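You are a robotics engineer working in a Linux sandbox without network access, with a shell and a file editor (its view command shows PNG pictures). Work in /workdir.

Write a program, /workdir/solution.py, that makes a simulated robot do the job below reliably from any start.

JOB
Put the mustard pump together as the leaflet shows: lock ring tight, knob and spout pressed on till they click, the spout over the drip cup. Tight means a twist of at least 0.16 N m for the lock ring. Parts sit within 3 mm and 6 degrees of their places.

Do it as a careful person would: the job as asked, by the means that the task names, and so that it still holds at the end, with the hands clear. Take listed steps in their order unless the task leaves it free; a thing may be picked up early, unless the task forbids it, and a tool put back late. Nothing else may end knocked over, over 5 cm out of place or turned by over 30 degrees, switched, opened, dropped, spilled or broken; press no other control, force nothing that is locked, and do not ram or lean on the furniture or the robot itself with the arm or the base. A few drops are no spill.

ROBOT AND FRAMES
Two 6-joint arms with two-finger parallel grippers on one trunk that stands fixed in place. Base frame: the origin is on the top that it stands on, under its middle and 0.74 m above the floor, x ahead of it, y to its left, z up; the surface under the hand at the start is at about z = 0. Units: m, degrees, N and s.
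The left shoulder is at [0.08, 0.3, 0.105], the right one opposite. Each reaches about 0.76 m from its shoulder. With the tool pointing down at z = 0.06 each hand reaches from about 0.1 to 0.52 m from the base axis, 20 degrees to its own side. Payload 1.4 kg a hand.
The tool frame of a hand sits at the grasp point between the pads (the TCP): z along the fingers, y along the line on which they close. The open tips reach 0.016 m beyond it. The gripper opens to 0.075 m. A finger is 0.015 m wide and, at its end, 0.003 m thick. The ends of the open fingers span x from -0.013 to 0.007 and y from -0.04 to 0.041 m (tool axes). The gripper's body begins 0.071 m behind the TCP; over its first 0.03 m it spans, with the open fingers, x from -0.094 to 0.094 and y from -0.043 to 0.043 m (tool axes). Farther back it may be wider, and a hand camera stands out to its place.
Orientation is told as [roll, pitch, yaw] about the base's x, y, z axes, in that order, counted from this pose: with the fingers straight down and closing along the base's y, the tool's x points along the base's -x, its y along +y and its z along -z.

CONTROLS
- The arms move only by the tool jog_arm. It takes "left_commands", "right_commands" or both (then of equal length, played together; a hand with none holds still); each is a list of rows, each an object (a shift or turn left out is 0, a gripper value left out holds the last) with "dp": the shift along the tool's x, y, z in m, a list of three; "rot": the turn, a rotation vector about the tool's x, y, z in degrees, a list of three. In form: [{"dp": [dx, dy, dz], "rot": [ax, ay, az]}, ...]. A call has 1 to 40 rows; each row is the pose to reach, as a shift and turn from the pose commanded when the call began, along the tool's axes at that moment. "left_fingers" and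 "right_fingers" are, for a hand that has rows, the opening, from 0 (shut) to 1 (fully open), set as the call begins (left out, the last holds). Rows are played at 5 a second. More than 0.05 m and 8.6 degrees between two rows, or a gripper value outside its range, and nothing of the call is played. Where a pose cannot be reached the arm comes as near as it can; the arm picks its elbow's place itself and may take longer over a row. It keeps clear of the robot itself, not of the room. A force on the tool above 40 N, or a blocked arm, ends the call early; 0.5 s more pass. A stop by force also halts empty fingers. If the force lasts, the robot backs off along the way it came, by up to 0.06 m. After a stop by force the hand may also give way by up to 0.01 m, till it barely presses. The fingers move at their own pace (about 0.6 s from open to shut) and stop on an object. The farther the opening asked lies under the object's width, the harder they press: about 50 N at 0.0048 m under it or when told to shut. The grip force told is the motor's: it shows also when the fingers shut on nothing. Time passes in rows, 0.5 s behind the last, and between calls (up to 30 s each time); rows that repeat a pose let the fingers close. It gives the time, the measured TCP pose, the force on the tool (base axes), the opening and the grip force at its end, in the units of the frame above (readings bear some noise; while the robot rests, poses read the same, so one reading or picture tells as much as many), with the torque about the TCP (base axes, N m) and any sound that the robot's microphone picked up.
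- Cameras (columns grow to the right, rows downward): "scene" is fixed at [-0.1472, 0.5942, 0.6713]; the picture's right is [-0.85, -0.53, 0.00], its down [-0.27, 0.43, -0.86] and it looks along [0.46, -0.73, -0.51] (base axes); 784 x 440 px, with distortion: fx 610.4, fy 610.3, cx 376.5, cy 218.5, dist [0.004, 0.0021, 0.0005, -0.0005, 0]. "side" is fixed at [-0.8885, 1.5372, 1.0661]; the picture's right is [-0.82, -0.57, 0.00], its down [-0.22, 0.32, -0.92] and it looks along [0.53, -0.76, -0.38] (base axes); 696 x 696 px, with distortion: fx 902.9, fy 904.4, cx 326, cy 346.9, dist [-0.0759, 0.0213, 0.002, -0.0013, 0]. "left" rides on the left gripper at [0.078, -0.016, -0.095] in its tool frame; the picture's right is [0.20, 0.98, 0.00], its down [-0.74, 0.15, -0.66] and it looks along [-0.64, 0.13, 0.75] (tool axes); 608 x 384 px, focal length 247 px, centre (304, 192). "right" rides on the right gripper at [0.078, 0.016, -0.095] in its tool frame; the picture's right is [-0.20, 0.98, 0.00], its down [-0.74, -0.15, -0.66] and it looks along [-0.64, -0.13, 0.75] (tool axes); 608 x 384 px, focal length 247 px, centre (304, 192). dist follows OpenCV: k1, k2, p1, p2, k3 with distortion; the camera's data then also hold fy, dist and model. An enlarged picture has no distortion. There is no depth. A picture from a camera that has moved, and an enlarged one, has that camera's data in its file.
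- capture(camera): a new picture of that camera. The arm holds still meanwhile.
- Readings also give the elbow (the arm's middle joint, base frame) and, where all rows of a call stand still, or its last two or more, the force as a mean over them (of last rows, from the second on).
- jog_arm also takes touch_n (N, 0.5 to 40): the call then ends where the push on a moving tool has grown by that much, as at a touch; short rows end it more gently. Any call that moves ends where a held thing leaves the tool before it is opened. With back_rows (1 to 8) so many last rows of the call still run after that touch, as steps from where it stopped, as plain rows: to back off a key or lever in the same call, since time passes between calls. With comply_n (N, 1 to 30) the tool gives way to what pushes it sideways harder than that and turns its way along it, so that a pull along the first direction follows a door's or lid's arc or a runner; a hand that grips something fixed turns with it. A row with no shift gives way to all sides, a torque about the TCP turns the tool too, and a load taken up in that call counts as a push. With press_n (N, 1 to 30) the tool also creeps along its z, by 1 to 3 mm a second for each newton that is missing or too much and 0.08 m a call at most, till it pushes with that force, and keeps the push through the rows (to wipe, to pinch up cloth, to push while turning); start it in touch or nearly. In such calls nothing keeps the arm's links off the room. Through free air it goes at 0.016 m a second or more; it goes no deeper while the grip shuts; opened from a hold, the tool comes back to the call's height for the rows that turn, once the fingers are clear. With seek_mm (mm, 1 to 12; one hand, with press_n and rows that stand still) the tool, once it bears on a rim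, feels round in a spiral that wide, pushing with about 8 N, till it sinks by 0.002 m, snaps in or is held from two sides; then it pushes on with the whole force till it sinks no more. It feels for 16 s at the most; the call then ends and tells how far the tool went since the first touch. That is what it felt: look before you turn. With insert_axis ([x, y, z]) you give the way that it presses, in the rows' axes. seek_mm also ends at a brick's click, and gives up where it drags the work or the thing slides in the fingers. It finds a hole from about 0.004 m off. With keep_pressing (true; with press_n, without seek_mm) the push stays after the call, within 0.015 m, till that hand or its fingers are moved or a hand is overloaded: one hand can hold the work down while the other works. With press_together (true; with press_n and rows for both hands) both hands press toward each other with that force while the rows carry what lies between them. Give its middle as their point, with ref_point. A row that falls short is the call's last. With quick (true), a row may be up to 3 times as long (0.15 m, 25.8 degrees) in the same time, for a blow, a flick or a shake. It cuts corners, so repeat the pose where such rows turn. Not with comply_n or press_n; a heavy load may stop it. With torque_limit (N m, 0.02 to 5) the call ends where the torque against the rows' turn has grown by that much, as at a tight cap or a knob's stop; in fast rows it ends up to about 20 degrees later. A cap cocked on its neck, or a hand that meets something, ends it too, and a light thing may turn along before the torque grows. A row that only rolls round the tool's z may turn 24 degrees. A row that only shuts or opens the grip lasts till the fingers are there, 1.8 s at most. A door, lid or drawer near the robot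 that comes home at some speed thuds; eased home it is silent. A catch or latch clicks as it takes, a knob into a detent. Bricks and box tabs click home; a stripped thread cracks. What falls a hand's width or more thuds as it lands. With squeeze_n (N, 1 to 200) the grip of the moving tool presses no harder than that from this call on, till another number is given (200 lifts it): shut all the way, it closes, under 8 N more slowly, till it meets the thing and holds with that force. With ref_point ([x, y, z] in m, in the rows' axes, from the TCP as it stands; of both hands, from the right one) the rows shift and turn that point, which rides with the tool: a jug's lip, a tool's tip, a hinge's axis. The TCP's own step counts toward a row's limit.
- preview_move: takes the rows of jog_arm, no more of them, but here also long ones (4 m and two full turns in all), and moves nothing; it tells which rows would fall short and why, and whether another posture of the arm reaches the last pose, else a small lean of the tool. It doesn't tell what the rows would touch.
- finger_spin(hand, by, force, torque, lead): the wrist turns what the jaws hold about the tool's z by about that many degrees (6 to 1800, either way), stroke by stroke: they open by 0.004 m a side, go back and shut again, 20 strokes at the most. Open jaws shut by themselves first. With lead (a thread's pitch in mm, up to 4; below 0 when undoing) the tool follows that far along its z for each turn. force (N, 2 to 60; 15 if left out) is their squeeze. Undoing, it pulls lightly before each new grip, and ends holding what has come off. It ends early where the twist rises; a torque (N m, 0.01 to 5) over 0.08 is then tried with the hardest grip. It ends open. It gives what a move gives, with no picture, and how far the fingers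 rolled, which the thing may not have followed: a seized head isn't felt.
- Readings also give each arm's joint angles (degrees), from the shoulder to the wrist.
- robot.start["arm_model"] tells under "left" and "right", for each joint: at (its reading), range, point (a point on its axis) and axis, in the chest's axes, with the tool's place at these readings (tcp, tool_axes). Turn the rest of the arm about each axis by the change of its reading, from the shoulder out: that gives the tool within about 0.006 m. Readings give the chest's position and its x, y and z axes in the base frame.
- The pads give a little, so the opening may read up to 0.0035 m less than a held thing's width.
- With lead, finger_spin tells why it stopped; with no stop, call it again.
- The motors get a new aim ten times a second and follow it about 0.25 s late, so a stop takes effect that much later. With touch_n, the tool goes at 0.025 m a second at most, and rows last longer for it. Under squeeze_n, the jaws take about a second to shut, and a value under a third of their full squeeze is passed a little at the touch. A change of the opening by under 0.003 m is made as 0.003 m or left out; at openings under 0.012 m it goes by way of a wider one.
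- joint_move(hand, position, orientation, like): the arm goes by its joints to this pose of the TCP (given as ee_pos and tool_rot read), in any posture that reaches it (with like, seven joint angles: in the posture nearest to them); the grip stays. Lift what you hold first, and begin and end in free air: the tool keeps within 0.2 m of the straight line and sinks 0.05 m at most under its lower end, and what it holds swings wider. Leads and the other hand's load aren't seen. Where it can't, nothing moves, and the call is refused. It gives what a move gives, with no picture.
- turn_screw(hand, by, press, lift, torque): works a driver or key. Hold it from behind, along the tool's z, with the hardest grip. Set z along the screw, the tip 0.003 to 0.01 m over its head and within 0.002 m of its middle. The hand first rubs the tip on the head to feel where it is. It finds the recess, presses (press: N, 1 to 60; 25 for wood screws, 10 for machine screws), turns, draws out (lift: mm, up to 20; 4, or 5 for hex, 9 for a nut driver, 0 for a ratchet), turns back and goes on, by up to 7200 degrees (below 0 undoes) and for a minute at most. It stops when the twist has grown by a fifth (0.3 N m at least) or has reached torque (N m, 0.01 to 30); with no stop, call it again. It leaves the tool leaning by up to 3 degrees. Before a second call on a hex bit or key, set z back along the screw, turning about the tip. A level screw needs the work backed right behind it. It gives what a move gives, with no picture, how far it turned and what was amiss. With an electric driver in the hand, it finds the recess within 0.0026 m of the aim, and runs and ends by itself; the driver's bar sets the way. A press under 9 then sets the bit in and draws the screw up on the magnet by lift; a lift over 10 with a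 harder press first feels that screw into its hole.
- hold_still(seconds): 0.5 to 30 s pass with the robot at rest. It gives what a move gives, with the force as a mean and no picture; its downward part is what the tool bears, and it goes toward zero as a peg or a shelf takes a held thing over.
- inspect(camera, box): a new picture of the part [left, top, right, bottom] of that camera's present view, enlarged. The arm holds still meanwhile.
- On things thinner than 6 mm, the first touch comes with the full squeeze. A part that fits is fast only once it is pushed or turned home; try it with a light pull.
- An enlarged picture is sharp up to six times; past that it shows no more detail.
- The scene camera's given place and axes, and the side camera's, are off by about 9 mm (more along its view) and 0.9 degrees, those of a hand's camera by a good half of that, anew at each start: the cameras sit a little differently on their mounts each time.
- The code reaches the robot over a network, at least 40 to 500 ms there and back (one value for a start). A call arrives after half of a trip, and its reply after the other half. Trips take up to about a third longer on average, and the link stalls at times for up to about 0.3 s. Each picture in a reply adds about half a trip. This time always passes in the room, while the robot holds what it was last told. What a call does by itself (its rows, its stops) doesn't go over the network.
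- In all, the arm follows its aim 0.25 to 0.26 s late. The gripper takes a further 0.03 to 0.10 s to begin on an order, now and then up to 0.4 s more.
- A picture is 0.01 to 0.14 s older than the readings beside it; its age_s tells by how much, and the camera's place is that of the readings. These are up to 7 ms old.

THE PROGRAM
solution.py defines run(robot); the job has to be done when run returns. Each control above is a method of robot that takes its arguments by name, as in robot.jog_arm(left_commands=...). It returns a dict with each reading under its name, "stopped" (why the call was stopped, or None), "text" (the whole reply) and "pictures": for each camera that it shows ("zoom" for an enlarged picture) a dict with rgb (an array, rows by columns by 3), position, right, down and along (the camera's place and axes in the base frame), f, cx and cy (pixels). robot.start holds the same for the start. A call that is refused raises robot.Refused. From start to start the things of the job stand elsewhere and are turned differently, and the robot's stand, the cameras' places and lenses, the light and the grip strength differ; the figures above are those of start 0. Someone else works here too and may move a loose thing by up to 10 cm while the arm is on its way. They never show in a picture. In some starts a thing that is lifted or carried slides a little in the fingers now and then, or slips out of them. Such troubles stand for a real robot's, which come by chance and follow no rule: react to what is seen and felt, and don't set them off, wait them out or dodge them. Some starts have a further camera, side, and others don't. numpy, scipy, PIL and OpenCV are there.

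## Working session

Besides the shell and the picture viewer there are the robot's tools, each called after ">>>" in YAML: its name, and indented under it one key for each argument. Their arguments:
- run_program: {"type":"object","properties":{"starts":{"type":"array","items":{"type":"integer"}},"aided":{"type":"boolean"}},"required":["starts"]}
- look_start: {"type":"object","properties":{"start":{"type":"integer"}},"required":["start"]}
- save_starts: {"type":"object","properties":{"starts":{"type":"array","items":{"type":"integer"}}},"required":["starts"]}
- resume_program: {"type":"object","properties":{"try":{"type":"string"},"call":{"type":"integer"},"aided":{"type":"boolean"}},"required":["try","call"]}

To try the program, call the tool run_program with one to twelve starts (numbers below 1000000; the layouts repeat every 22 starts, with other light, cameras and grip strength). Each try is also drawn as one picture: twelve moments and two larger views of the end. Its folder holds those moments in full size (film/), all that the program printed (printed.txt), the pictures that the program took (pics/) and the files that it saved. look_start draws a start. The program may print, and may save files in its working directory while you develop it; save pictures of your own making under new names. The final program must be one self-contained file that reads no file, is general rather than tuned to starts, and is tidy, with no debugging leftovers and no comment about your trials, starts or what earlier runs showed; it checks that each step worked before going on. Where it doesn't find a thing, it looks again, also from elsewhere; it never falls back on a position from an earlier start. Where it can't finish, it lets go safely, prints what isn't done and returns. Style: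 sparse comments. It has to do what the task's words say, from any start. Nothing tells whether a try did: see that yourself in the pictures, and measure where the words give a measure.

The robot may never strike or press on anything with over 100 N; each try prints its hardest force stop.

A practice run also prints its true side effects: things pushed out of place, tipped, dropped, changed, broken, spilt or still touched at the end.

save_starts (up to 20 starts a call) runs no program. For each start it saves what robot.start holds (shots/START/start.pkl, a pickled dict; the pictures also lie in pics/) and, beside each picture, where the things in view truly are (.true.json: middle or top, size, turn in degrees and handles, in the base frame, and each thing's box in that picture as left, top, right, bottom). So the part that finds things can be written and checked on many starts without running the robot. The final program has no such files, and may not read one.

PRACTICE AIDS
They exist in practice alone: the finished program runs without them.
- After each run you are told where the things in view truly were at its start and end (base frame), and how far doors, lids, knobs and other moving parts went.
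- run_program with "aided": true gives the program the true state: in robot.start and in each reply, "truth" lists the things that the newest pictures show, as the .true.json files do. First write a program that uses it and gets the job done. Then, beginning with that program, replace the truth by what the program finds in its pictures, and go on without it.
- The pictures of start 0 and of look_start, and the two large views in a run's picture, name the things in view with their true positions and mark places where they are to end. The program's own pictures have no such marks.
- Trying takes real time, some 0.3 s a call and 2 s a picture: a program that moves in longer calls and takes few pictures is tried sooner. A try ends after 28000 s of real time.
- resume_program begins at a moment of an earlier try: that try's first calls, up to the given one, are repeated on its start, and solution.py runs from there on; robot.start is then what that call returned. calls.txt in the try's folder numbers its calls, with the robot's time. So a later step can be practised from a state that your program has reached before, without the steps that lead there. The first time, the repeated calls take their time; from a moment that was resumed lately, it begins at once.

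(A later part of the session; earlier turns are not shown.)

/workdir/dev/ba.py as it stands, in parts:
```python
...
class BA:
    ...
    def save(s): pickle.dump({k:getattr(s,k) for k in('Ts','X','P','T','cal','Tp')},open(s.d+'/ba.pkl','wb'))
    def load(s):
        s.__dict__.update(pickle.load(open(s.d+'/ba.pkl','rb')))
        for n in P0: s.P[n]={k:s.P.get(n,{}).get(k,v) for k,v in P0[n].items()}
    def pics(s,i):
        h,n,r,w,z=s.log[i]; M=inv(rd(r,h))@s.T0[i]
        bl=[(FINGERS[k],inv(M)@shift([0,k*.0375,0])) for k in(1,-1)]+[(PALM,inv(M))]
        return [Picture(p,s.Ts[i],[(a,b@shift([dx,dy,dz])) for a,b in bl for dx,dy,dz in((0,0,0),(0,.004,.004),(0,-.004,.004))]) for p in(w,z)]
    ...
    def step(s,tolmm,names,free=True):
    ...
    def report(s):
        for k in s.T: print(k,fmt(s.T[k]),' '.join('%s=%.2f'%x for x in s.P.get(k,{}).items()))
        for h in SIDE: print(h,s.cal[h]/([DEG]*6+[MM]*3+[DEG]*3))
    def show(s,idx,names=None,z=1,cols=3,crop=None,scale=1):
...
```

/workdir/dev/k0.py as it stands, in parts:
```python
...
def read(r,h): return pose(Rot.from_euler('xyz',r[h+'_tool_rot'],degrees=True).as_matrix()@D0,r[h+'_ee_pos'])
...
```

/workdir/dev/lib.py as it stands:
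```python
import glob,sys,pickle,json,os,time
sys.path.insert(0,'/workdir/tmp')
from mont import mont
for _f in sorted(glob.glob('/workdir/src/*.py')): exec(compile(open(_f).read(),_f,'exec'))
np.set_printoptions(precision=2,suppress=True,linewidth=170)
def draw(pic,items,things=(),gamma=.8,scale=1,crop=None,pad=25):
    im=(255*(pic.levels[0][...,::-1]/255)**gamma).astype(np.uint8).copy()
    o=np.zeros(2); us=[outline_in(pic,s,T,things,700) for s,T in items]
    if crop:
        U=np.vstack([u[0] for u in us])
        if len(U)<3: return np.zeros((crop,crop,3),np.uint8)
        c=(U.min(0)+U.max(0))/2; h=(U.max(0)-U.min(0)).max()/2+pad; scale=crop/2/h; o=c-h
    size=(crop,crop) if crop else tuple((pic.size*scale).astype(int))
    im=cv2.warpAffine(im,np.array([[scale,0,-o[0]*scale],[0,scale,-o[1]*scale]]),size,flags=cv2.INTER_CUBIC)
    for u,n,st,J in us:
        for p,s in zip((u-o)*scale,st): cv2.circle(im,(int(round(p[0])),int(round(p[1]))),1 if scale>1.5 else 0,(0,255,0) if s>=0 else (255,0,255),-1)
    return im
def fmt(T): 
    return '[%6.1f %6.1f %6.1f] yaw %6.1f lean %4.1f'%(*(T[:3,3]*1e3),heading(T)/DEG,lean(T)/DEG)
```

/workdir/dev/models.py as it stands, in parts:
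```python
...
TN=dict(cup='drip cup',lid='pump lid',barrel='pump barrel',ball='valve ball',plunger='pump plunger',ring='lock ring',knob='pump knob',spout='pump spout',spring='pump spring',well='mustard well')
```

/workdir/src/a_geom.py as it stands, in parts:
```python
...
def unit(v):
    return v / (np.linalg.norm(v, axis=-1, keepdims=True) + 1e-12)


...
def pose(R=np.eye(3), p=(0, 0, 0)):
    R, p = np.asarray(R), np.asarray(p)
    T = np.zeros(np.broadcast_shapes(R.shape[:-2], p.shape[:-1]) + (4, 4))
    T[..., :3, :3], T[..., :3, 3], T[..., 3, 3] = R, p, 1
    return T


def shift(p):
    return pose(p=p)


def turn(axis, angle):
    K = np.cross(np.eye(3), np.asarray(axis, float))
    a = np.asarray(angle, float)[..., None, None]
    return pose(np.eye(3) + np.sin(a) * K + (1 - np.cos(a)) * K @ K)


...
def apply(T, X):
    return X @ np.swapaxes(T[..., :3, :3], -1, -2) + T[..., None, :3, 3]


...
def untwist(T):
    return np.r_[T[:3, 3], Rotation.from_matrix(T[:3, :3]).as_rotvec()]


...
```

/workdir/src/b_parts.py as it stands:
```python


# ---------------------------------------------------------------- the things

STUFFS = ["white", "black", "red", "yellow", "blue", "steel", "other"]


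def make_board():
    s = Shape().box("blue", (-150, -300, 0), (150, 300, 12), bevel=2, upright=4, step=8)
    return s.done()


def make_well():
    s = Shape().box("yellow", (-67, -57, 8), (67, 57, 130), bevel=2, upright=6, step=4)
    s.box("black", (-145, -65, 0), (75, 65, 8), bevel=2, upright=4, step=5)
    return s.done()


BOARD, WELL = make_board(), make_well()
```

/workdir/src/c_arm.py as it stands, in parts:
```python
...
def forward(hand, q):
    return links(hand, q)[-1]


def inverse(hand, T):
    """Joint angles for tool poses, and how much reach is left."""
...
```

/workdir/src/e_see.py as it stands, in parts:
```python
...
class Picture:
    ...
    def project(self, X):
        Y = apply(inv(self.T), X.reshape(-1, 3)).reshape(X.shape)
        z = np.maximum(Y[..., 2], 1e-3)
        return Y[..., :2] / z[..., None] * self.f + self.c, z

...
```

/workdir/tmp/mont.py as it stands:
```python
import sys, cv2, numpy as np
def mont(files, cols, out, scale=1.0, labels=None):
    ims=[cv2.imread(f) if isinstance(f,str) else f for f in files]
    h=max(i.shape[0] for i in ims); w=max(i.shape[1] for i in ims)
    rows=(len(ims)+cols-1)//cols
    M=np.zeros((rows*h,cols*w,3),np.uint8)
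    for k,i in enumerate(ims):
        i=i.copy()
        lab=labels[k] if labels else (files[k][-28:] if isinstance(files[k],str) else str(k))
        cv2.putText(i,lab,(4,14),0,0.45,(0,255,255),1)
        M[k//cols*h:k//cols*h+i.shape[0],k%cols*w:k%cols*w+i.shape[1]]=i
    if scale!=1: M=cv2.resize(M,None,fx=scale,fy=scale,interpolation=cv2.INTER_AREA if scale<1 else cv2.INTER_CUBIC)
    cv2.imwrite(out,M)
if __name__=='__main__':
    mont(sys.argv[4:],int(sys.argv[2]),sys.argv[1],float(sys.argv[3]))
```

View /workdir/tmp/a.png

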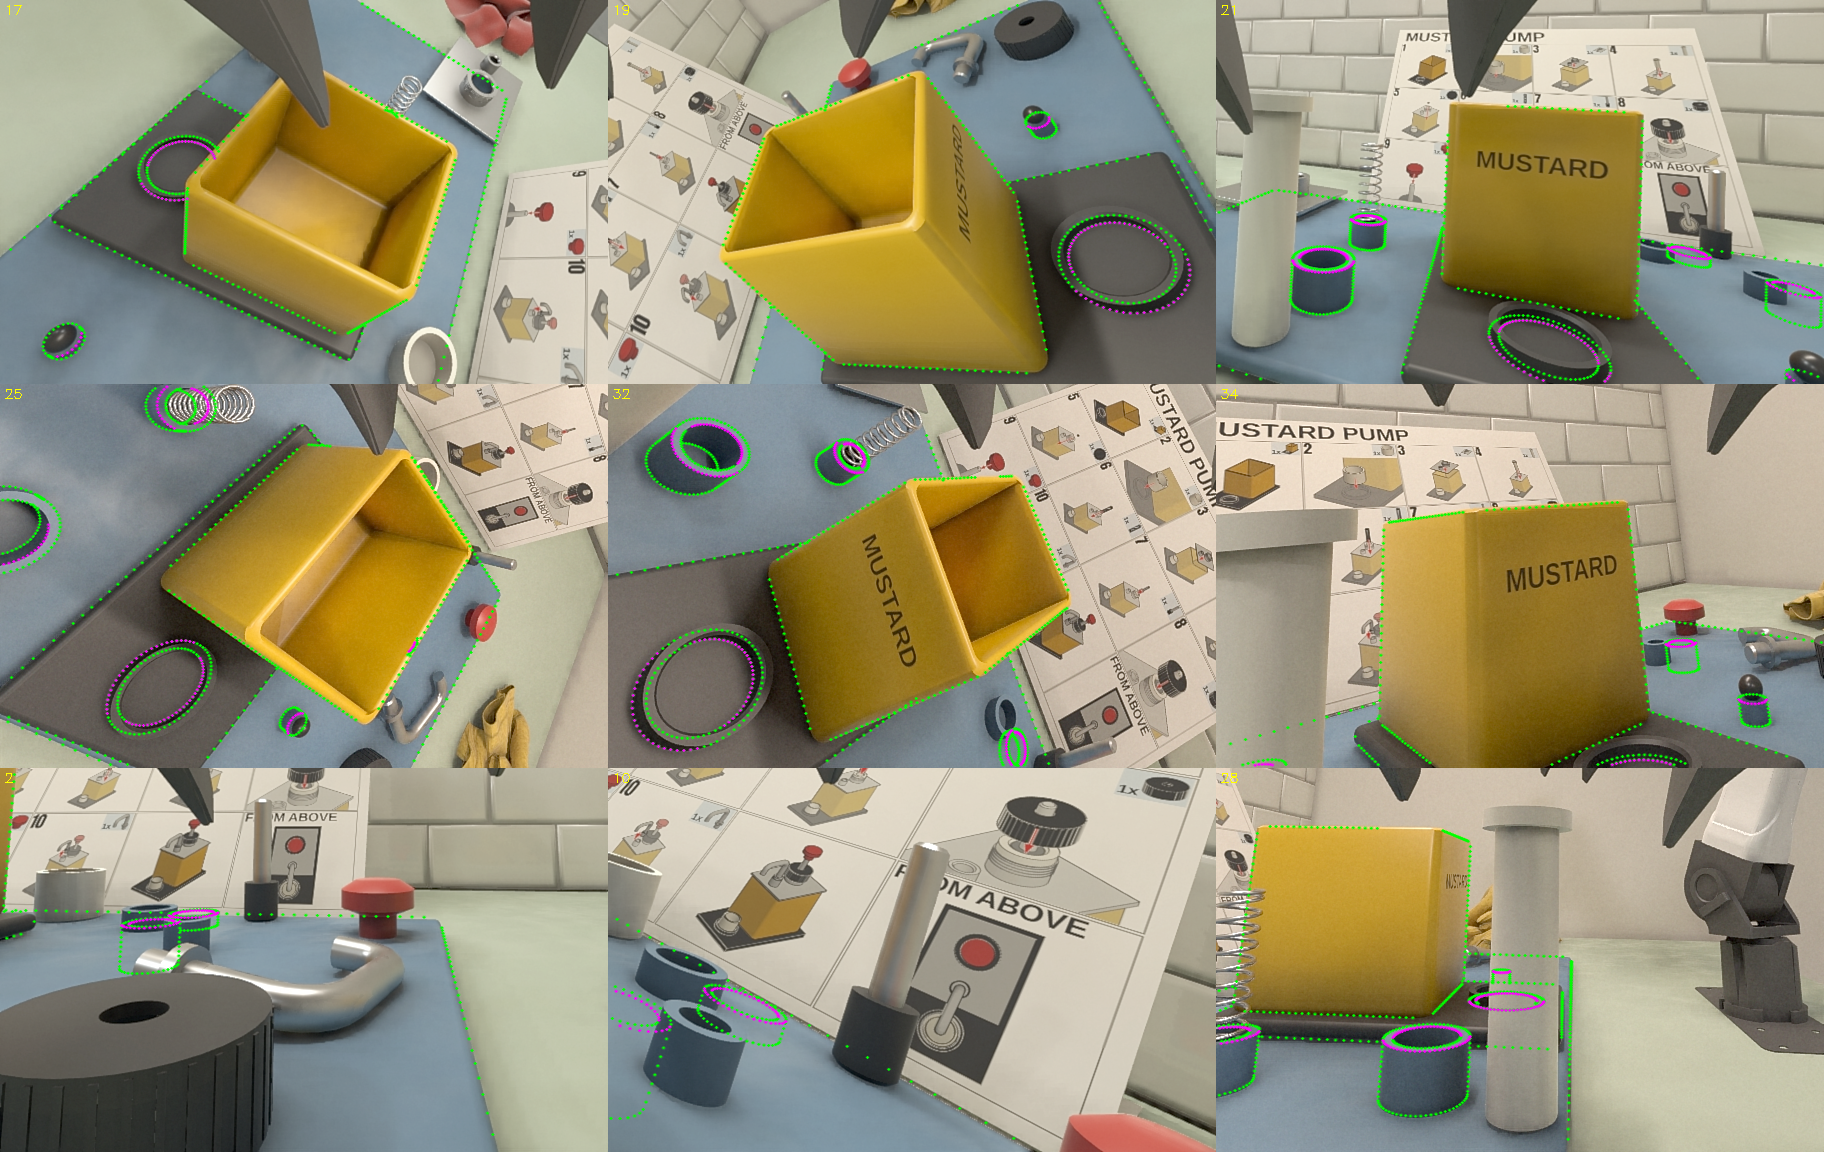

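```bash
cd /workdir && cat >> dev/ba.py <<'E'
    def tri(s,*pts,z=1):
        A=np.zeros((3,3));b=np.zeros(3)
        for i,x,y in pts:
            p=s.pics(i)[z]; v=unit(p.T[:3,:3]@np.r_[(p.size-1-[x,y]-p.c)/p.f,1]); M=np.eye(3)-np.outer(v,v); A+=M;b+=M@p.T[:3,3]
        X=np.linalg.solve(A,b); return X
E
cat > dev/m3.py <<'E'
exec(open('/workdir/dev/ba.py').read())
b=BA('runs/011_start8'); b.load()
B=np.array([.375,-.205,0])
print((b.tri((10,89,251),(2,187,152),(21,550,275))-B)*1e3,(b.tri((10,74,194),(2,149,141),(21,441,244))-B)*1e3)
print('ring2',b.tri((13,467,81),(20,335,87))*1e3, b.tri((0,277,124),(2,134,244))*1e3)
# spout points: stub end, nozzle end, bend1, bend2
for pts in ([(13,449,238),(12,162,163),(2,137,194)],[(13,211,206),(12,377,158),(2,333,183)],[(13,312,131),(12,240,345)],[(13,202,165),(12,402,225)],[(13,410,203),(12,172,210)]): print(b.tri(*pts)*1e3)
print('lid',b.tri((22,276,169),(26,312,271),(29,346,222))*1e3,b.tri((22,308,269),(26,317,155),(29,240,154))*1e3)
E
python dev/m3.py
```

```text
[  43.52 -169.95   26.59] [  95.44 -122.1    22.86]
ring2 [ 276.59 -430.09   34.4 ] [ 158.19 -495.71   86.28]
[ 345.87 -394.36   25.57]
[ 393.98 -453.89   20.11]
[ 331.03 -460.99   18.4 ]
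[ 382.14 -475.43   19.29]
[ 339.78 -412.1    22.82]
lid [471.2   39.41  44.4 ] [477.52  98.69  43.35]
```

```bash
cd /workdir && cat > dev/m4.py <<'E'
exec(open('/workdir/dev/ba.py').read())
b=BA('runs/011_start8'); b.load()
b.P['board'].update(ox=44,oy=-170,oh=16,orr=11,oi=7,px=95,py=-122,ph=10,pr=16,bev=6,up=6); b.P['well'].update(ch=6,ph=10,jh=130,pb=4,ju=5,cr=28,ci=23)
for k in('cup','barrel','plunger','knob','ring'): b.T[k]=shift(np.r_[b.tr[TN[k]]['centre'][:2],.012])
b.T['ring2']=shift([.2766,-.430,.012]); b.T['ball']=shift([.29,-.32,.023]); b.T['lid']=shift([.474,.06,.012])@turn(EZ,(174+90)*DEG)
z=unit(np.array([331-345.9,-461+394.4,18.4-25.6])); x=-np.array([48.1,-59.5,-5.5]); x=unit(x-z*(x@z))
b.T['spout']=pose(np.c_[x,np.cross(z,x),z],[.3459,-.3944,.0256]); b.P['spout'].update(z1=60,x2=-10,z2=71,x3=-50,z3=72,x4=-60,z4=62,x5=-60,z5=48)
for k in b.T:
    if k not in b.Tp: b.Tp[k]=(b.T[k],[3,3,3,3,3,3] if k=='spout' else [3,3,.02,.02,.02,1] if k!='ball' else [1,1,.5,.02,.02,.02])
b.skip={'ring':lambda i:i>3,'ring2':lambda i:i<=3}
b.fixed={('board','hx'),('board','hy'),('well','jh'),('barrel','h'),('plunger','h')}
N=list(b.T)
for tol in (3,3): b.step(tol,N,False)
for tol in (3,2,2,1.5,1,1,.6,.4,.3): b.step(tol,N)
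b.report(); b.save(); b.show((19,12,13,22,26,29,10,11,33))
E
python dev/m4.py
```

```text
3 {'board': 0.74, 'well': 0.72, 'cup': 0.7, 'barrel': 0.73, 'plunger': 0.74, 'knob': 0.8, 'ring': 0.3, 'ring2': 0.78, 'ball': 0.76, 'lid': 0.74, 'spout': 0.56}
3 {'board': 0.74, 'well': 0.73, 'cup': 0.7, 'barrel': 0.75, 'plunger': 0.75, 'knob': 0.82, 'ring': 0.31, 'ring2': 0.8, 'ball': 0.77, 'lid': 0.76, 'spout': 0.61}
3 {'board': 0.74, 'well': 0.73, 'cup': 0.7, 'barrel': 0.75, 'plunger': 0.75, 'knob': 0.82, 'ring': 0.31, 'ring2': 0.81, 'ball': 0.77, 'lid': 0.77, 'spout': 0.66}
2 {'board': 0.72, 'well': 0.71, 'cup': 0.69, 'barrel': 0.73, 'plunger': 0.72, 'knob': 0.8, 'ring': 0.3, 'ring2': 0.81, 'ball': 0.76, 'lid': 0.75, 'spout': 0.64}
2 {'board': 0.73, 'well': 0.74, 'cup': 0.7, 'barrel': 0.73, 'plunger': 0.73, 'knob': 0.81, 'ring': 0.3, 'ring2': 0.81, 'ball': 0.76, 'lid': 0.76, 'spout': 0.67}
1.5 {'board': 0.7, 'well': 0.71, 'cup': 0.68, 'barrel': 0.71, 'plunger': 0.71, 'knob': 0.79, 'ring': 0.29, 'ring2': 0.8, 'ball': 0.75, 'lid': 0.74, 'spout': 0.64}
1 {'board': 0.67, 'well': 0.66, 'cup': 0.64, 'barrel': 0.68, 'plunger': 0.68, 'knob': 0.76, 'ring': 0.28, 'ring2': 0.78, 'ball': 0.71, 'lid': 0.69, 'spout': 0.59}
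1 {'board': 0.67, 'well': 0.67, 'cup': 0.64, 'barrel': 0.69, 'plunger': 0.68, 'knob': 0.76, 'ring': 0.28, 'ring2': 0.78, 'ball': 0.71, 'lid': 0.7, 'spout': 0.61}
0.6 {'board': 0.62, 'well': 0.61, 'cup': 0.59, 'barrel': 0.65, 'plunger': 0.64, 'knob': 0.71, 'ring': 0.27, 'ring2': 0.75, 'ball': 0.69, 'lid': 0.62, 'spout': 0.56}
0.4 {'board': 0.59, 'well': 0.57, 'cup': 0.55, 'barrel': 0.62, 'plunger': 0.6, 'knob': 0.67, 'ring': 0.25, 'ring2': 0.72, 'ball': 0.67, 'lid': 0.57, 'spout': 0.53}
0.3 {'board': 0.57, 'well': 0.55, 'cup': 0.53, 'barrel': 0.61, 'plunger': 0.58, 'knob': 0.64, 'ring': 0.24, 'ring2': 0.69, 'ball': 0.65, 'lid': 0.54, 'spout': 0.51}
board [ 375.0 -205.0   -0.0] yaw    0.0 lean  0.0 hx=150.00 hy=300.00 bev=5.43 up=4.62 bx=-84.94 by=125.14 br=19.77 bi=15.35 bh=24.75 sx=15.08 sy=125.19 sr=15.55 si=11.25 sh=21.71 ax=-84.85 ay=-115.04 ar=7.89 ah=11.65 ox=45.25 oy=-170.06 orr=11.05 oi=6.49 oh=15.51 px=98.01 py=-121.10 pr=14.48 pi=13.85 ph=11.11
well [ 340.0 -206.8   12.0] yaw    1.1 lean  0.0 x0=-109.60 x1=110.27 hy=64.73 ph=12.10 pb=5.78 jx=35.46 jhx=64.85 jhy=55.00 jh=130.00 wall=5.00 jb=3.71 ju=9.51 cx=-69.65 cr=26.86 ci=21.48 ch=6.19
cup [ 500.1 -253.0   12.0] yaw    0.0 lean  0.0 r=21.06 i=17.11 h=31.48
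barrel [ 244.1  -64.8   12.0] yaw    0.0 lean  0.0 r=15.06 i=13.28 fr=21.12 fz=119.98 h=128.00 c=14.00
plunger [ 506.4 -386.1   12.0] yaw    0.0 lean  0.0 r=10.87 ph=24.25 rr=5.85 h=80.00
knob [ 467.3 -467.1   12.0] yaw    0.0 lean  0.0 sr=10.83 sh=15.41 r=20.83 ch=25.36 h=31.91
ring [ 240.1 -385.0   12.0] yaw    0.0 lean  0.0 r=28.21 i=6.06 h=22.81
ring2 [ 276.6 -431.1   12.0] yaw    0.0 lean  0.0 
ball [ 290.1 -320.0   23.2] yaw    0.0 lean  0.0 r=6.52
lid [ 473.6   59.9   12.0] yaw  -96.3 lean  0.0 hx=66.65 hy=56.77 z0=7.69 z1=11.70 lx=58.70 ly=47.61 nx=18.09 nr=21.86 ni=15.09 nh=33.53 sx=-42.10 sr=11.75 si=7.15 sh=30.57
spout [ 343.3 -396.1   24.4] yaw  163.2 lean 95.0 r=6.39 fr=10.93 f0=14.88 f1=20.16 z1=60.99 x2=-11.76 z2=70.01 x3=-54.44 z3=70.45 x4=-62.65 z4=62.46 x5=-62.79 z5=43.46 r5=6.26
left [ 0.81  0.42 -0.03  0.12  2.4   1.36 -0.26 -1.51 -8.4   0.5  -0.25 -0.27]
right [-0.02 -0.74  1.87 -2.25 -0.08 -1.91 -2.01 -1.87 -4.62  0.21  0.23 -0.1 ]
```

View /workdir/tmp/a.png

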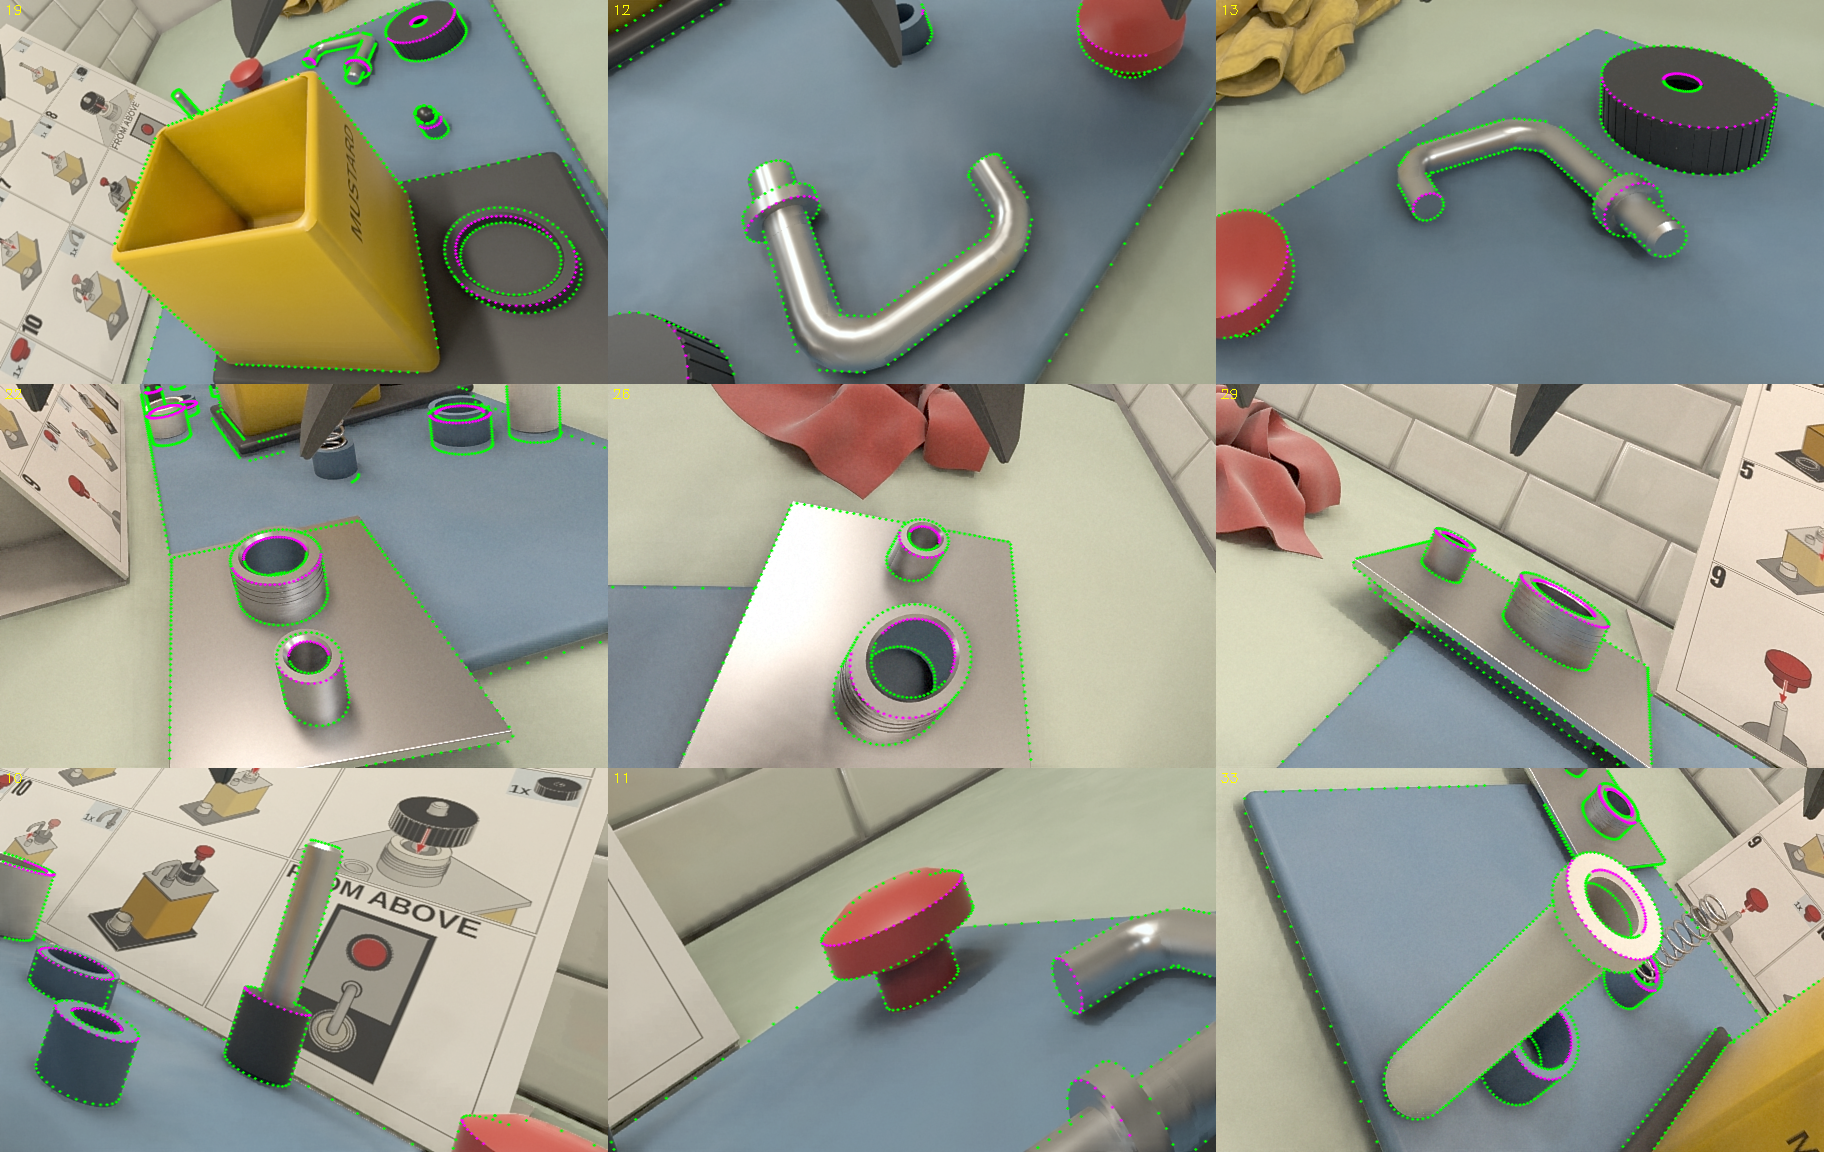

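```bash
cd /workdir
cat > dev/t6.py <<'E'
exec(open('/workdir/dev/lib.py').read())
phi=np.arange(-60,131,2)
for y in(-.255,-.155,-.055):
  for x in (.343,.393):
    out=[]
    for z in(.03,.165,.18,.21,.25,.30):
        az=np.arctan2(y+.3,x-.06); T=shift([x,y,z])@turn(EZ,az)@turn(EY,-phi*DEG)@DOWN
        q,left=inverse('right',T); ok=(left>.01)&((q>LIMITS[0]+2*DEG)&(q<LIMITS[1]-2*DEG)).all(-1)
        out.append('z%.2f %d..%d'%(z,phi[ok].min(),phi[ok].max()))
    print(x,y,out)
E
python dev/t6.py; ls runs/009_start3 runs/010_start3 runs/008_start3 runs/007_start14
cat > dev/m5.py <<'E'
exec(open('/workdir/dev/ba.py').read())
b=BA('runs/011_start8'); b.load()
def rect(i,T,x0,x1,y0,y1,z,res=5):
    p=b.pics(i)[1]; X,Y=np.meshgrid(np.arange(x0,x1,1/res),np.arange(y1,y0,-1/res)); u=p.project(apply(T,np.c_[X.ravel(),Y.ravel(),0*X.ravel()+z]*MM))[0].reshape(X.shape+(2,)).astype(np.float32)
    im=cv2.remap((255*(p.levels[0][...,::-1]/255)**.7).astype(np.uint8),u,None,cv2.INTER_CUBIC)
    for x in range(-200,200,10):
        if x0<x<x1: cv2.line(im,(int((x-x0)*res),0),(int((x-x0)*res),im.shape[0]),(255,0,0) if x else (0,0,255),1)
        if y0<x<y1: cv2.line(im,(0,int((y1-x)*res)),(im.shape[1],int((y1-x)*res)),(255,0,0) if x else (0,0,255),1)
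    return im
W=b.T['well']@shift([.0354,0,0])
mont([rect(17,W,20,75,15,65,129,8),rect(19,W,-75,-20,-65,-15,129,8),rect(32,W,-75,-20,15,65,129,8),rect(32,W@shift([-.105,0,0]),-30,25,-25,25,18,8),rect(26,b.T['lid']@shift([.018,0,0]),-27,28,-25,25,33.6,8),rect(26,b.T['lid']@shift([-.042,0,0]),-14,13.5,-12.5,12.5,30.5,16),rect(33,b.T['barrel'],-27,28,-25,25,128,8),rect(14,b.T['cup'],-27,28,-25,25,31.6,8)],4,'tmp/a.png')
E
python dev/m5.py
```

```text
0.343 -0.255 ['z0.03 -26..64', 'z0.17 2..92', 'z0.18 4..96', 'z0.21 12..102', 'z0.25 20..112', 'z0.30 30..128']
0.393 -0.255 ['z0.03 -20..76', 'z0.17 4..100', 'z0.18 8..102', 'z0.21 14..110', 'z0.25 22..118', 'z0.30 32..124']
0.343 -0.155 ['z0.03 -22..70', 'z0.17 4..96', 'z0.18 6..98', 'z0.21 12..106', 'z0.25 20..118', 'z0.30 32..126']
0.393 -0.155 ['z0.03 -16..80', 'z0.17 6..102', 'z0.18 10..104', 'z0.21 16..110', 'z0.25 22..116', 'z0.30 32..124']
0.343 -0.055 ['z0.03 -14..80', 'z0.17 8..102', 'z0.18 10..104', 'z0.21 16..110', 'z0.25 24..116', 'z0.30 34..122']
0.393 -0.055 ['z0.03 -6..82', 'z0.17 12..102', 'z0.18 14..104', 'z0.21 20..108', 'z0.25 26..114', 'z0.30 36..122']
runs/007_start14:
calls.txt
film
film.png
out.txt
pics
printed.txt
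solution.py

runs/008_start3:
calls.txt
film
film.png
pics
printed.txt
solution.py

runs/009_start3:
calls.txt
film
film.png
pics
printed.txt
solution.py

runs/010_start3:
calls.txt
film
film.png
log.pkl
out.txt
pics
printed.txt
solution.py
```

View /workdir/tmp/a.png

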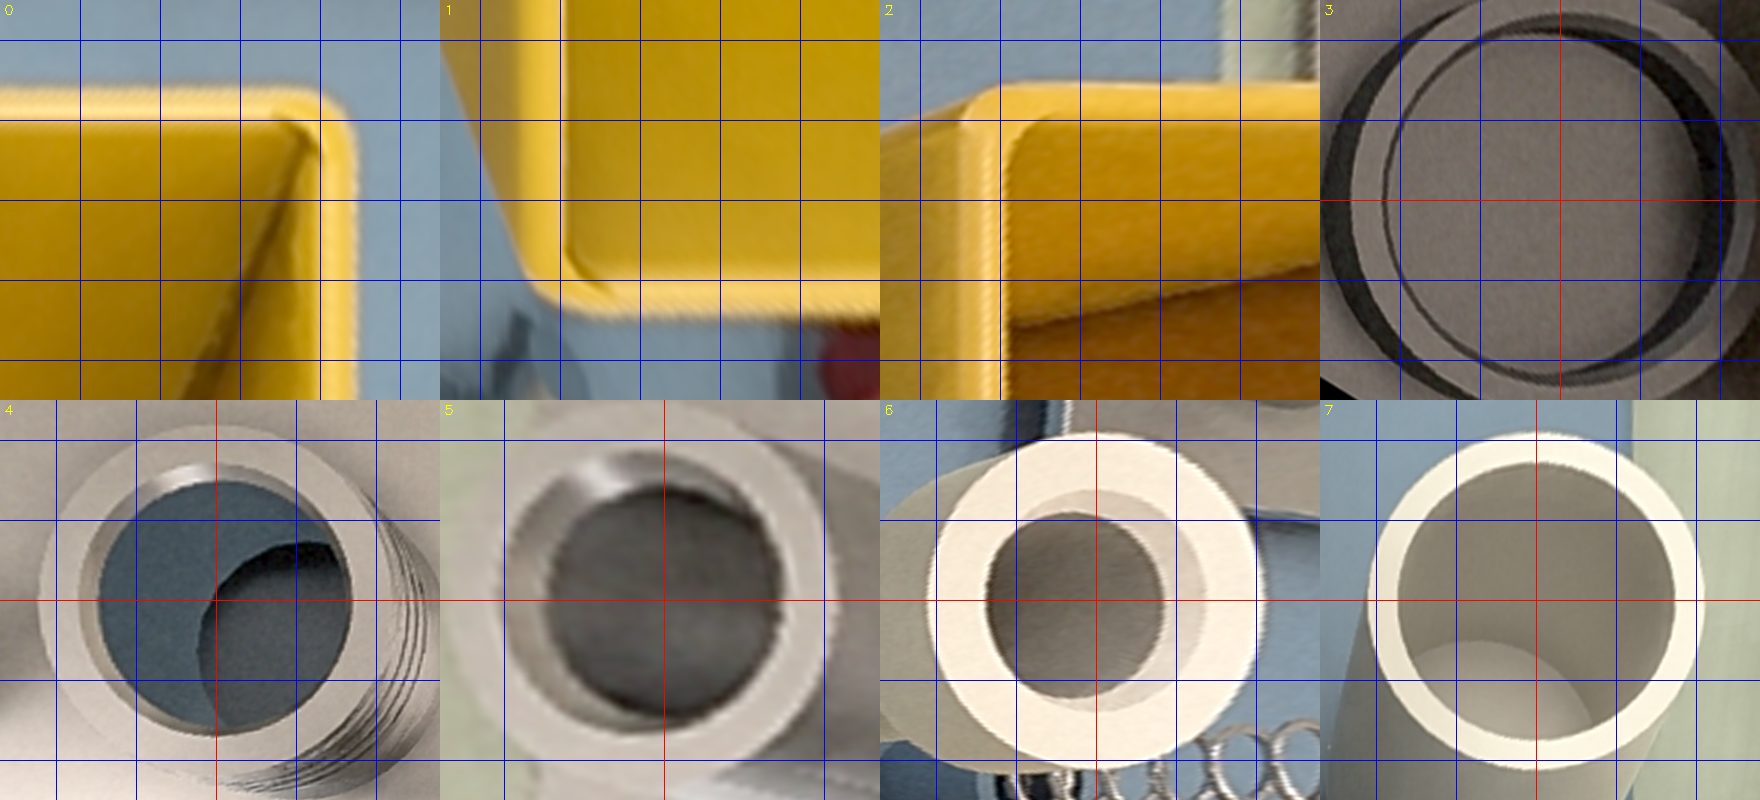

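```bash
cd /workdir && cat runs/010_start3/solution.py | head -50; python - <<'E'
import pickle
L=pickle.load(open('/workdir/runs/010_start3/log.pkl','rb')); print(len(L)); print(L[0])
log,tr=pickle.load(open('/workdir/runs/011_start8/log.pkl','rb')); print(log[3][2])
E
```

```text
import sys; sys.path.insert(0,'/workdir/dev')
from k0 import *
import pickle, time, cv2
np.set_printoptions(precision=2,suppress=True,linewidth=150)
def proj(p,X):
    d=np.asarray(X)-p['position']; z=d@p['along']
    return np.stack([p['cx']+p['f']*(d@p['right'])/z,p['cy']+p['f']*(d@p['down'])/z],-1)
def run(robot):
    r=robot.start; h='left'; sc=r['pictures']['scene']; log=[]
    def jm(h,T):
        q0=ik(h,C[h])[0]; q1=ik(h,T)[0]; n=int(np.degrees(abs(q1-q0).sum())/6)+2; qs=list(np.linspace(q0,q1,n))[1:]
        for i in range(0,len(qs),40):
            R=[]
            for q in qs[i:i+40]:
                E=inv(C[h])@fk(h,q); R.append({'dp':list(E[:3,3]),'rot':list(Rot.from_matrix(E[:3,:3]).as_rotvec(degrees=True))})
            C[h]=fk(h,q); r=robot.jog_arm(**{h+'_commands':R}); print(r['stopped'])
        return r
    C={h:read(r,h) for h in SIDE}
    jm('left',pose(down(0,40),[.4,.29,.3]))
    jm('left',pose(down(60,40),[.25,.55,.3])); h='right'; jm(h,pose(down(0,40),[.4,-.29,.3]))
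    P=np.array([.48,.03,.3]); v=sc['position']-P; v/=np.linalg.norm(v)
    z=np.array([.83,.56,-.15]); z-=v*(z@v); z/=np.linalg.norm(z)
    for k,(y,g) in enumerate([(v,1),(np.cross(z,v)*-1,1),(np.cross(z,v)*-1,0)]):
        T=pose(np.array([np.cross(y,z),y,z]).T,P); print(np.degrees(ik(h,T)[0]))
        jm(h,T); r=robot.jog_arm(right_commands=[{}]*5,right_fingers=g)
        u=proj(sc,(read(r,h)@[-.02,0,-.1,1])[:3])
        p=robot.inspect(camera='scene',box=[int(x) for x in np.clip((u[0]-200,u[1]-150,u[0]+200,u[1]+150),0,[784,440]*2)])['pictures']['zoom']
        log.append((read(r,h),p))
    for g in (0,1):
        r=robot.jog_arm(right_commands=[{}]*5,right_fingers=g)
        p=robot.inspect(camera='right',box=[190,120,420,260])['pictures']['zoom']; log.append((read(r,h),p))
    pickle.dump(log,open('log.pkl','wb'))
    T=pose(down(0,35),[.4,-.25,.25]); jm(h,T); q0=ik(h,T)[0]; cmd=T
    D=np.radians([.25,.7,.85,1.,.55,.6]); rng=np.random.default_rng(1)
    f=open('out.txt','w')
    def play(qs):
        nonlocal cmd
        R=[]
        for q in qs:
            E=inv(cmd)@fk(h,q); R.append({'dp':list(E[:3,3]),'rot':list(Rot.from_matrix(E[:3,:3]).as_rotvec(degrees=True))})
        cmd=fk(h,qs[-1]); return robot.jog_arm(right_commands=R)
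    sg=np.array([1,1,-1,1,-1,1])
    for name,amp in (('none',[0]*6),('fast',[(-1)**k*a for k,a in enumerate(np.linspace(2.5,.8,10))]),('slow',[(-1)**(k//2)*np.linspace(2,.9,8)[k//2] for k in range(16)]),('big',[(-1)**k*a for k,a in enumerate(np.linspace(4,1,12))])):
        E=[]
        for t in range(7):
            play([q0+rng.normal(0,.015,6)]*2)
            r=play([q0+a*D*sg for a in amp]+[q0])
            E.append(np.r_[np.degrees(ik(h,read(r,h))[0]-q0),(read(r,h)[:3,3]-T[:3,3])*1e3])
        print(name,np.mean(E,0),np.std(E,0),file=f)
5
(array([[-0.47003145, -0.41366397,  0.77971312,  0.4818    ],
       [ 0.54453667,  0.55932968,  0.6250041 ,  0.0236    ],
       [-0.69465837,  0.71835397, -0.03764734,  0.3103    ],
       [ 0.        ,  0.        ,  0.        ,  1.        ]]), {'position': array([0.1331, 0.4948, 0.9168]), 'right': array([-0.9752, -0.2212,  0.    ]), 'down': array([-0.1821,  0.8029, -0.5677]), 'along': array([ 0.1256, -0.5536, -0.8233]), 'f': 871.1, 'cx': 553.7, 'cy': 360.1, 'age_s': 0.095, 'rgb': array([[[201, 191, 174],
        [201, 192, 172],
        [197, 187, 169],
        ...,
        [167, 158, 144],
        [169, 162, 148],
        [170, 163, 146]],

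       [[199, 188, 169],
        [196, 186, 167],
        [194, 183, 165],
        ...,
        [171, 164, 148],
        [169, 163, 147],
        [175, 170, 153]],

       [[194, 183, 164],
        [196, 184, 165],
        [196, 185, 166],
        ...,
        [170, 164, 148],
        [171, 167, 150],
        [176, 171, 154]],

       ...,

       [[151, 145, 132],
        [157, 150, 134],
        [158, 151, 133],
        ...,
        [ 58,  60,  67],
        [ 52,  59,  65],
        [ 51,  58,  65]],

       [[156, 151, 134],
        [158, 153, 138],
        [159, 152, 135],
        ...,
        [ 58,  61,  68],
        [ 57,  62,  69],
        [ 60,  64,  71]],

       [[154, 150, 131],
        [155, 149, 132],
        [157, 151, 134],
        ...,
        [ 59,  66,  73],
        [ 59,  65,  73],
        [ 62,  64,  72]]], shape=(443, 784, 3), dtype=uint8)})
{'stopped': None, 'text': "clock: 48.5\nleft_ee_pos: [0.2315, 0.5073, 0.2599]\nleft_tool_rot: [0.2, -39.0, 50.3]\nleft_ft_force: [1.5, 0.5, 2.3]\nleft_mean force: [1.36, 0.95, 2.28]\nleft_torque: [-0.06, 0.07, 0.03]\nleft_finger_gap: 0.075\nleft_gripper_force: 0.1\nleft_joint angles: [-50.3, -19.8, 0.0, 94.9, 65.9, 90.2, 0.0]\nleft_elbow: [0.0159, 0.247, 0.3529]\nright_ee_pos: [0.2431, -0.4349, 0.0873]\nright_tool_rot: [-20.5, 6.2, -151.5]\nright_ft_force: [-1.4, -0.8, 1.8]\nright_mean force: [-0.84, -0.33, 1.86]\nright_torque: [-0.06, -0.1, -0.01]\nright_finger_gap: 0.075\nright_gripper_force: 0.0\nright_joint angles: [-53.7, 5.8, 0.0, 111.9, 82.1, 81.5, 95.2]\nright_elbow: [0.0878, -0.3382, 0.3681]\nright joints allow a turn about the tool's z of: [20.0, -220.0]\nchest position: [-0.0, 0.0001, 0.105]\nchest axes: [[1.0, 0.0, 0.0], [0.0, 1.0, 0.0], [0.0, 0.0, 1.0]]", 'clock': 48.5, 'left_ee_pos': [0.2315, 0.5073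, 0.2599], 'left_tool_rot': [0.2, -39.0, 50.3], 'left_ft_force': [1.5, 0.5, 2.3], 'left_mean force': [1.36, 0.95, 2.28], 'left_torque': [-0.06, 0.07, 0.03], 'left_finger_gap': 0.075, 'left_gripper_force': 0.1, 'left_joint angles': [-50.3, -19.8, 0.0, 94.9, 65.9, 90.2, 0.0], 'left_elbow': [0.0159, 0.247, 0.3529], 'right_ee_pos': [0.2431, -0.4349, 0.0873], 'right_tool_rot': [-20.5, 6.2, -151.5], 'right_ft_force': [-1.4, -0.8, 1.8], 'right_mean force': [-0.84, -0.33, 1.86], 'right_torque': [-0.06, -0.1, -0.01], 'right_finger_gap': 0.075, 'right_gripper_force': 0.0, 'right_joint angles': [-53.7, 5.8, 0.0, 111.9, 82.1, 81.5, 95.2], 'right_elbow': [0.0878, -0.3382, 0.3681], "right joints allow a turn about the tool's z of": [20.0, -220.0], 'chest position': [-0.0, 0.0001, 0.105], 'chest axes': [[1.0, 0.0, 0.0], [0.0, 1.0, 0.0], [0.0, 0.0, 1.0]], 'truth': [{'name': 'drip cup', 'centre': [0.5, -0.253, 0.028], 'size': [0.042, 0.042, 0.032], 'yaw': 50.0, 'tilt': 0, 'foot_top_z': [0.012, 0.044]}, {'name': 'pump lid', 'centre': [0.474, 0.06, 0.029], 'size': [0.114, 0.134, 0.034], 'yaw': 174.0, 'tilt': 0, 'foot_top_z': [0.012, 0.046]}, {'name': 'pump barrel', 'centre': [0.244, -0.065, 0.076], 'size': [0.042, 0.042, 0.128], 'yaw': -144.0, 'tilt': 0, 'foot_top_z': [0.012, 0.14]}, {'name': 'valve ball', 'centre': [0.29, -0.32, 0.03], 'size': [0.014, 0.014, 0.014], 'yaw': 90.0, 'tilt': 0, 'foot_top_z': [0.023, 0.037]}, {'name': 'pump spring', 'centre': [0.39, -0.08, 0.057], 'size': [0.022, 0.021, 0.09], 'yaw': -90.0, 'tilt': 0, 'foot_top_z': [0.012, 0.102]}, {'name': 'pump plunger', 'centre': [0.506, -0.386, 0.052], 'size': [0.023, 0.022, 0.08], 'yaw': 144.0, 'tilt': 0, 'foot_top_z': [0.012, 0.092]}, {'name': 'lock ring', 'centre': [0.277, -0.431, 0.024], 'size': [0.056, 0.056, 0.023], 'yaw':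 169.0, 'tilt': 0, 'foot_top_z': [0.012, 0.035]}, {'name': 'pump knob', 'centre': [0.467, -0.467, 0.028], 'size': [0.042, 0.042, 0.031], 'yaw': -142.0, 'tilt': 0, 'foot_top_z': [0.012, 0.043]}, {'name': 'pump spout', 'centre': [0.361, -0.442, 0.021], 'size': [0.022, 0.082, 0.078], 'yaw': -105.0, 'tilt': 95, 'foot_top_z': [0.007, 0.036]}, {'name': 'red fry carton', 'centre': [0.21, 0.54, 0.012], 'size': [0.054, 0.118, 0.024], 'yaw': -90.0, 'tilt': 0, 'foot_top_z': [0.0, 0.025]}, {'name': 'mustard well', 'centre': [0.34, -0.207, 0.077], 'size': [0.13, 0.22, 0.13], 'yaw': -89.0, 'tilt': 0, 'foot_top_z': [0.012, 0.142]}, {'name': 'yellow t-shirt', 'centre': [0.341, -0.682, 0.032], 'corners': [[0.241, -0.753, 0.004], [0.29, -0.783, 0.004], [0.458, -0.635, 0.008], [0.385, -0.583, 0.002]], 'top_z': 0.111, 'own_corners': [[0.345, -0.761, 0.001], [0.337, -0.689, 0.001], [0.439, -0.633, 0.001], [0.264, -0.737, 0.001]], 'lies_open': 0.21, 'neck': [0.363, -0.598, 0.005]}, {'name': 'blue drying board', 'centre': [0.375, -0.205, 0.019], 'size': [0.6, 0.3, 0.037], 'yaw': -90.0, 'tilt': 0, 'foot_top_z': [0.0, 0.037]}, {'name': 'green fry carton', 'centre': [0.37, 0.54, 0.012], 'size': [0.054, 0.118, 0.024], 'yaw': -90.0, 'tilt': 0, 'foot_top_z': [0.0, 0.025]}, {'name': 'pizza box lid flap', 'centre': [0.285, 0.625, 0.002], 'handles': [[0.285, 0.61, 0.002]], 'moves': 'turns', 'axis': [-1.0, 0.0, 0.0], 'pivot': [0.285, 0.647, 0.002], 'now': 0.0, 'shut_open': [90.0, 0.0]}, {'name': 'blue peg tin', 'centre': [0.27, 0.34, 0.015], 'size': [0.09, 0.12, 0.03], 'yaw': -90.0, 'tilt': 0, 'foot_top_z': [0.0, 0.03]}]}
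```

```bash
cd /workdir && cat > solution.py <<'E'
exec(open('/workdir/dev/lib.py').read())
def run(robot):
    r=robot.start; rng=np.random.default_rng(0)
    rd=lambda r,h: pose(Rotation.from_euler('xyz',r[h+'_tool_rot'],degrees=True).as_matrix(),r[h+'_ee_pos'])@DOWN
    Q={h:inverse(h,rd(r,h))[0] for h in SIDE}; log=[]; st=[]
    def play(h,qs,**k):
        nonlocal r
        for i in range(0,len(qs),40):
            E=[untwist(inv(forward(h,Q[h]))@forward(h,q)) for q in qs[i:i+40]]; Q[h]=qs[i:i+40][-1]
            r=robot.jog_arm(**{h+'_commands':[{'dp':list(e[:3]),'rot':list(e[3:]/DEG)} for e in E]},**k)
            if r['stopped']: print(r['stopped'])
    def go(h,q1,**k): play(h,list(np.linspace(Q[h],q1,int(np.degrees(abs(q1-Q[h]).sum())/7.5)+2))[1:]+[q1]*3,**k)
    for h in SIDE:
        go(h,np.r_[Q[h][0],np.radians([-10,95,65,90,0])])
        go(h,np.radians([0,0,95,65,90,0]))
        for g in (0,.3,.6,1):
            play(h,[Q[h]]*5,**{h+'_fingers':g})
            log.append((h,{k:v for k,v in r.items() if k not in('pictures','truth')},robot.inspect(camera=h,box=[170,130,450,307])['pictures']['zoom']))
    h='right'; q0=Q[h]
    for k in range(16):
        go(h,q0+rng.normal(0,.03,6)); st.append((Q[h],inverse(h,rd(r,h))[0],r[h+'_mean force'],r[h+'_torque']))
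    pickle.dump((log,st),open('log.pkl','wb'))
E
```

```text
(no output)
```

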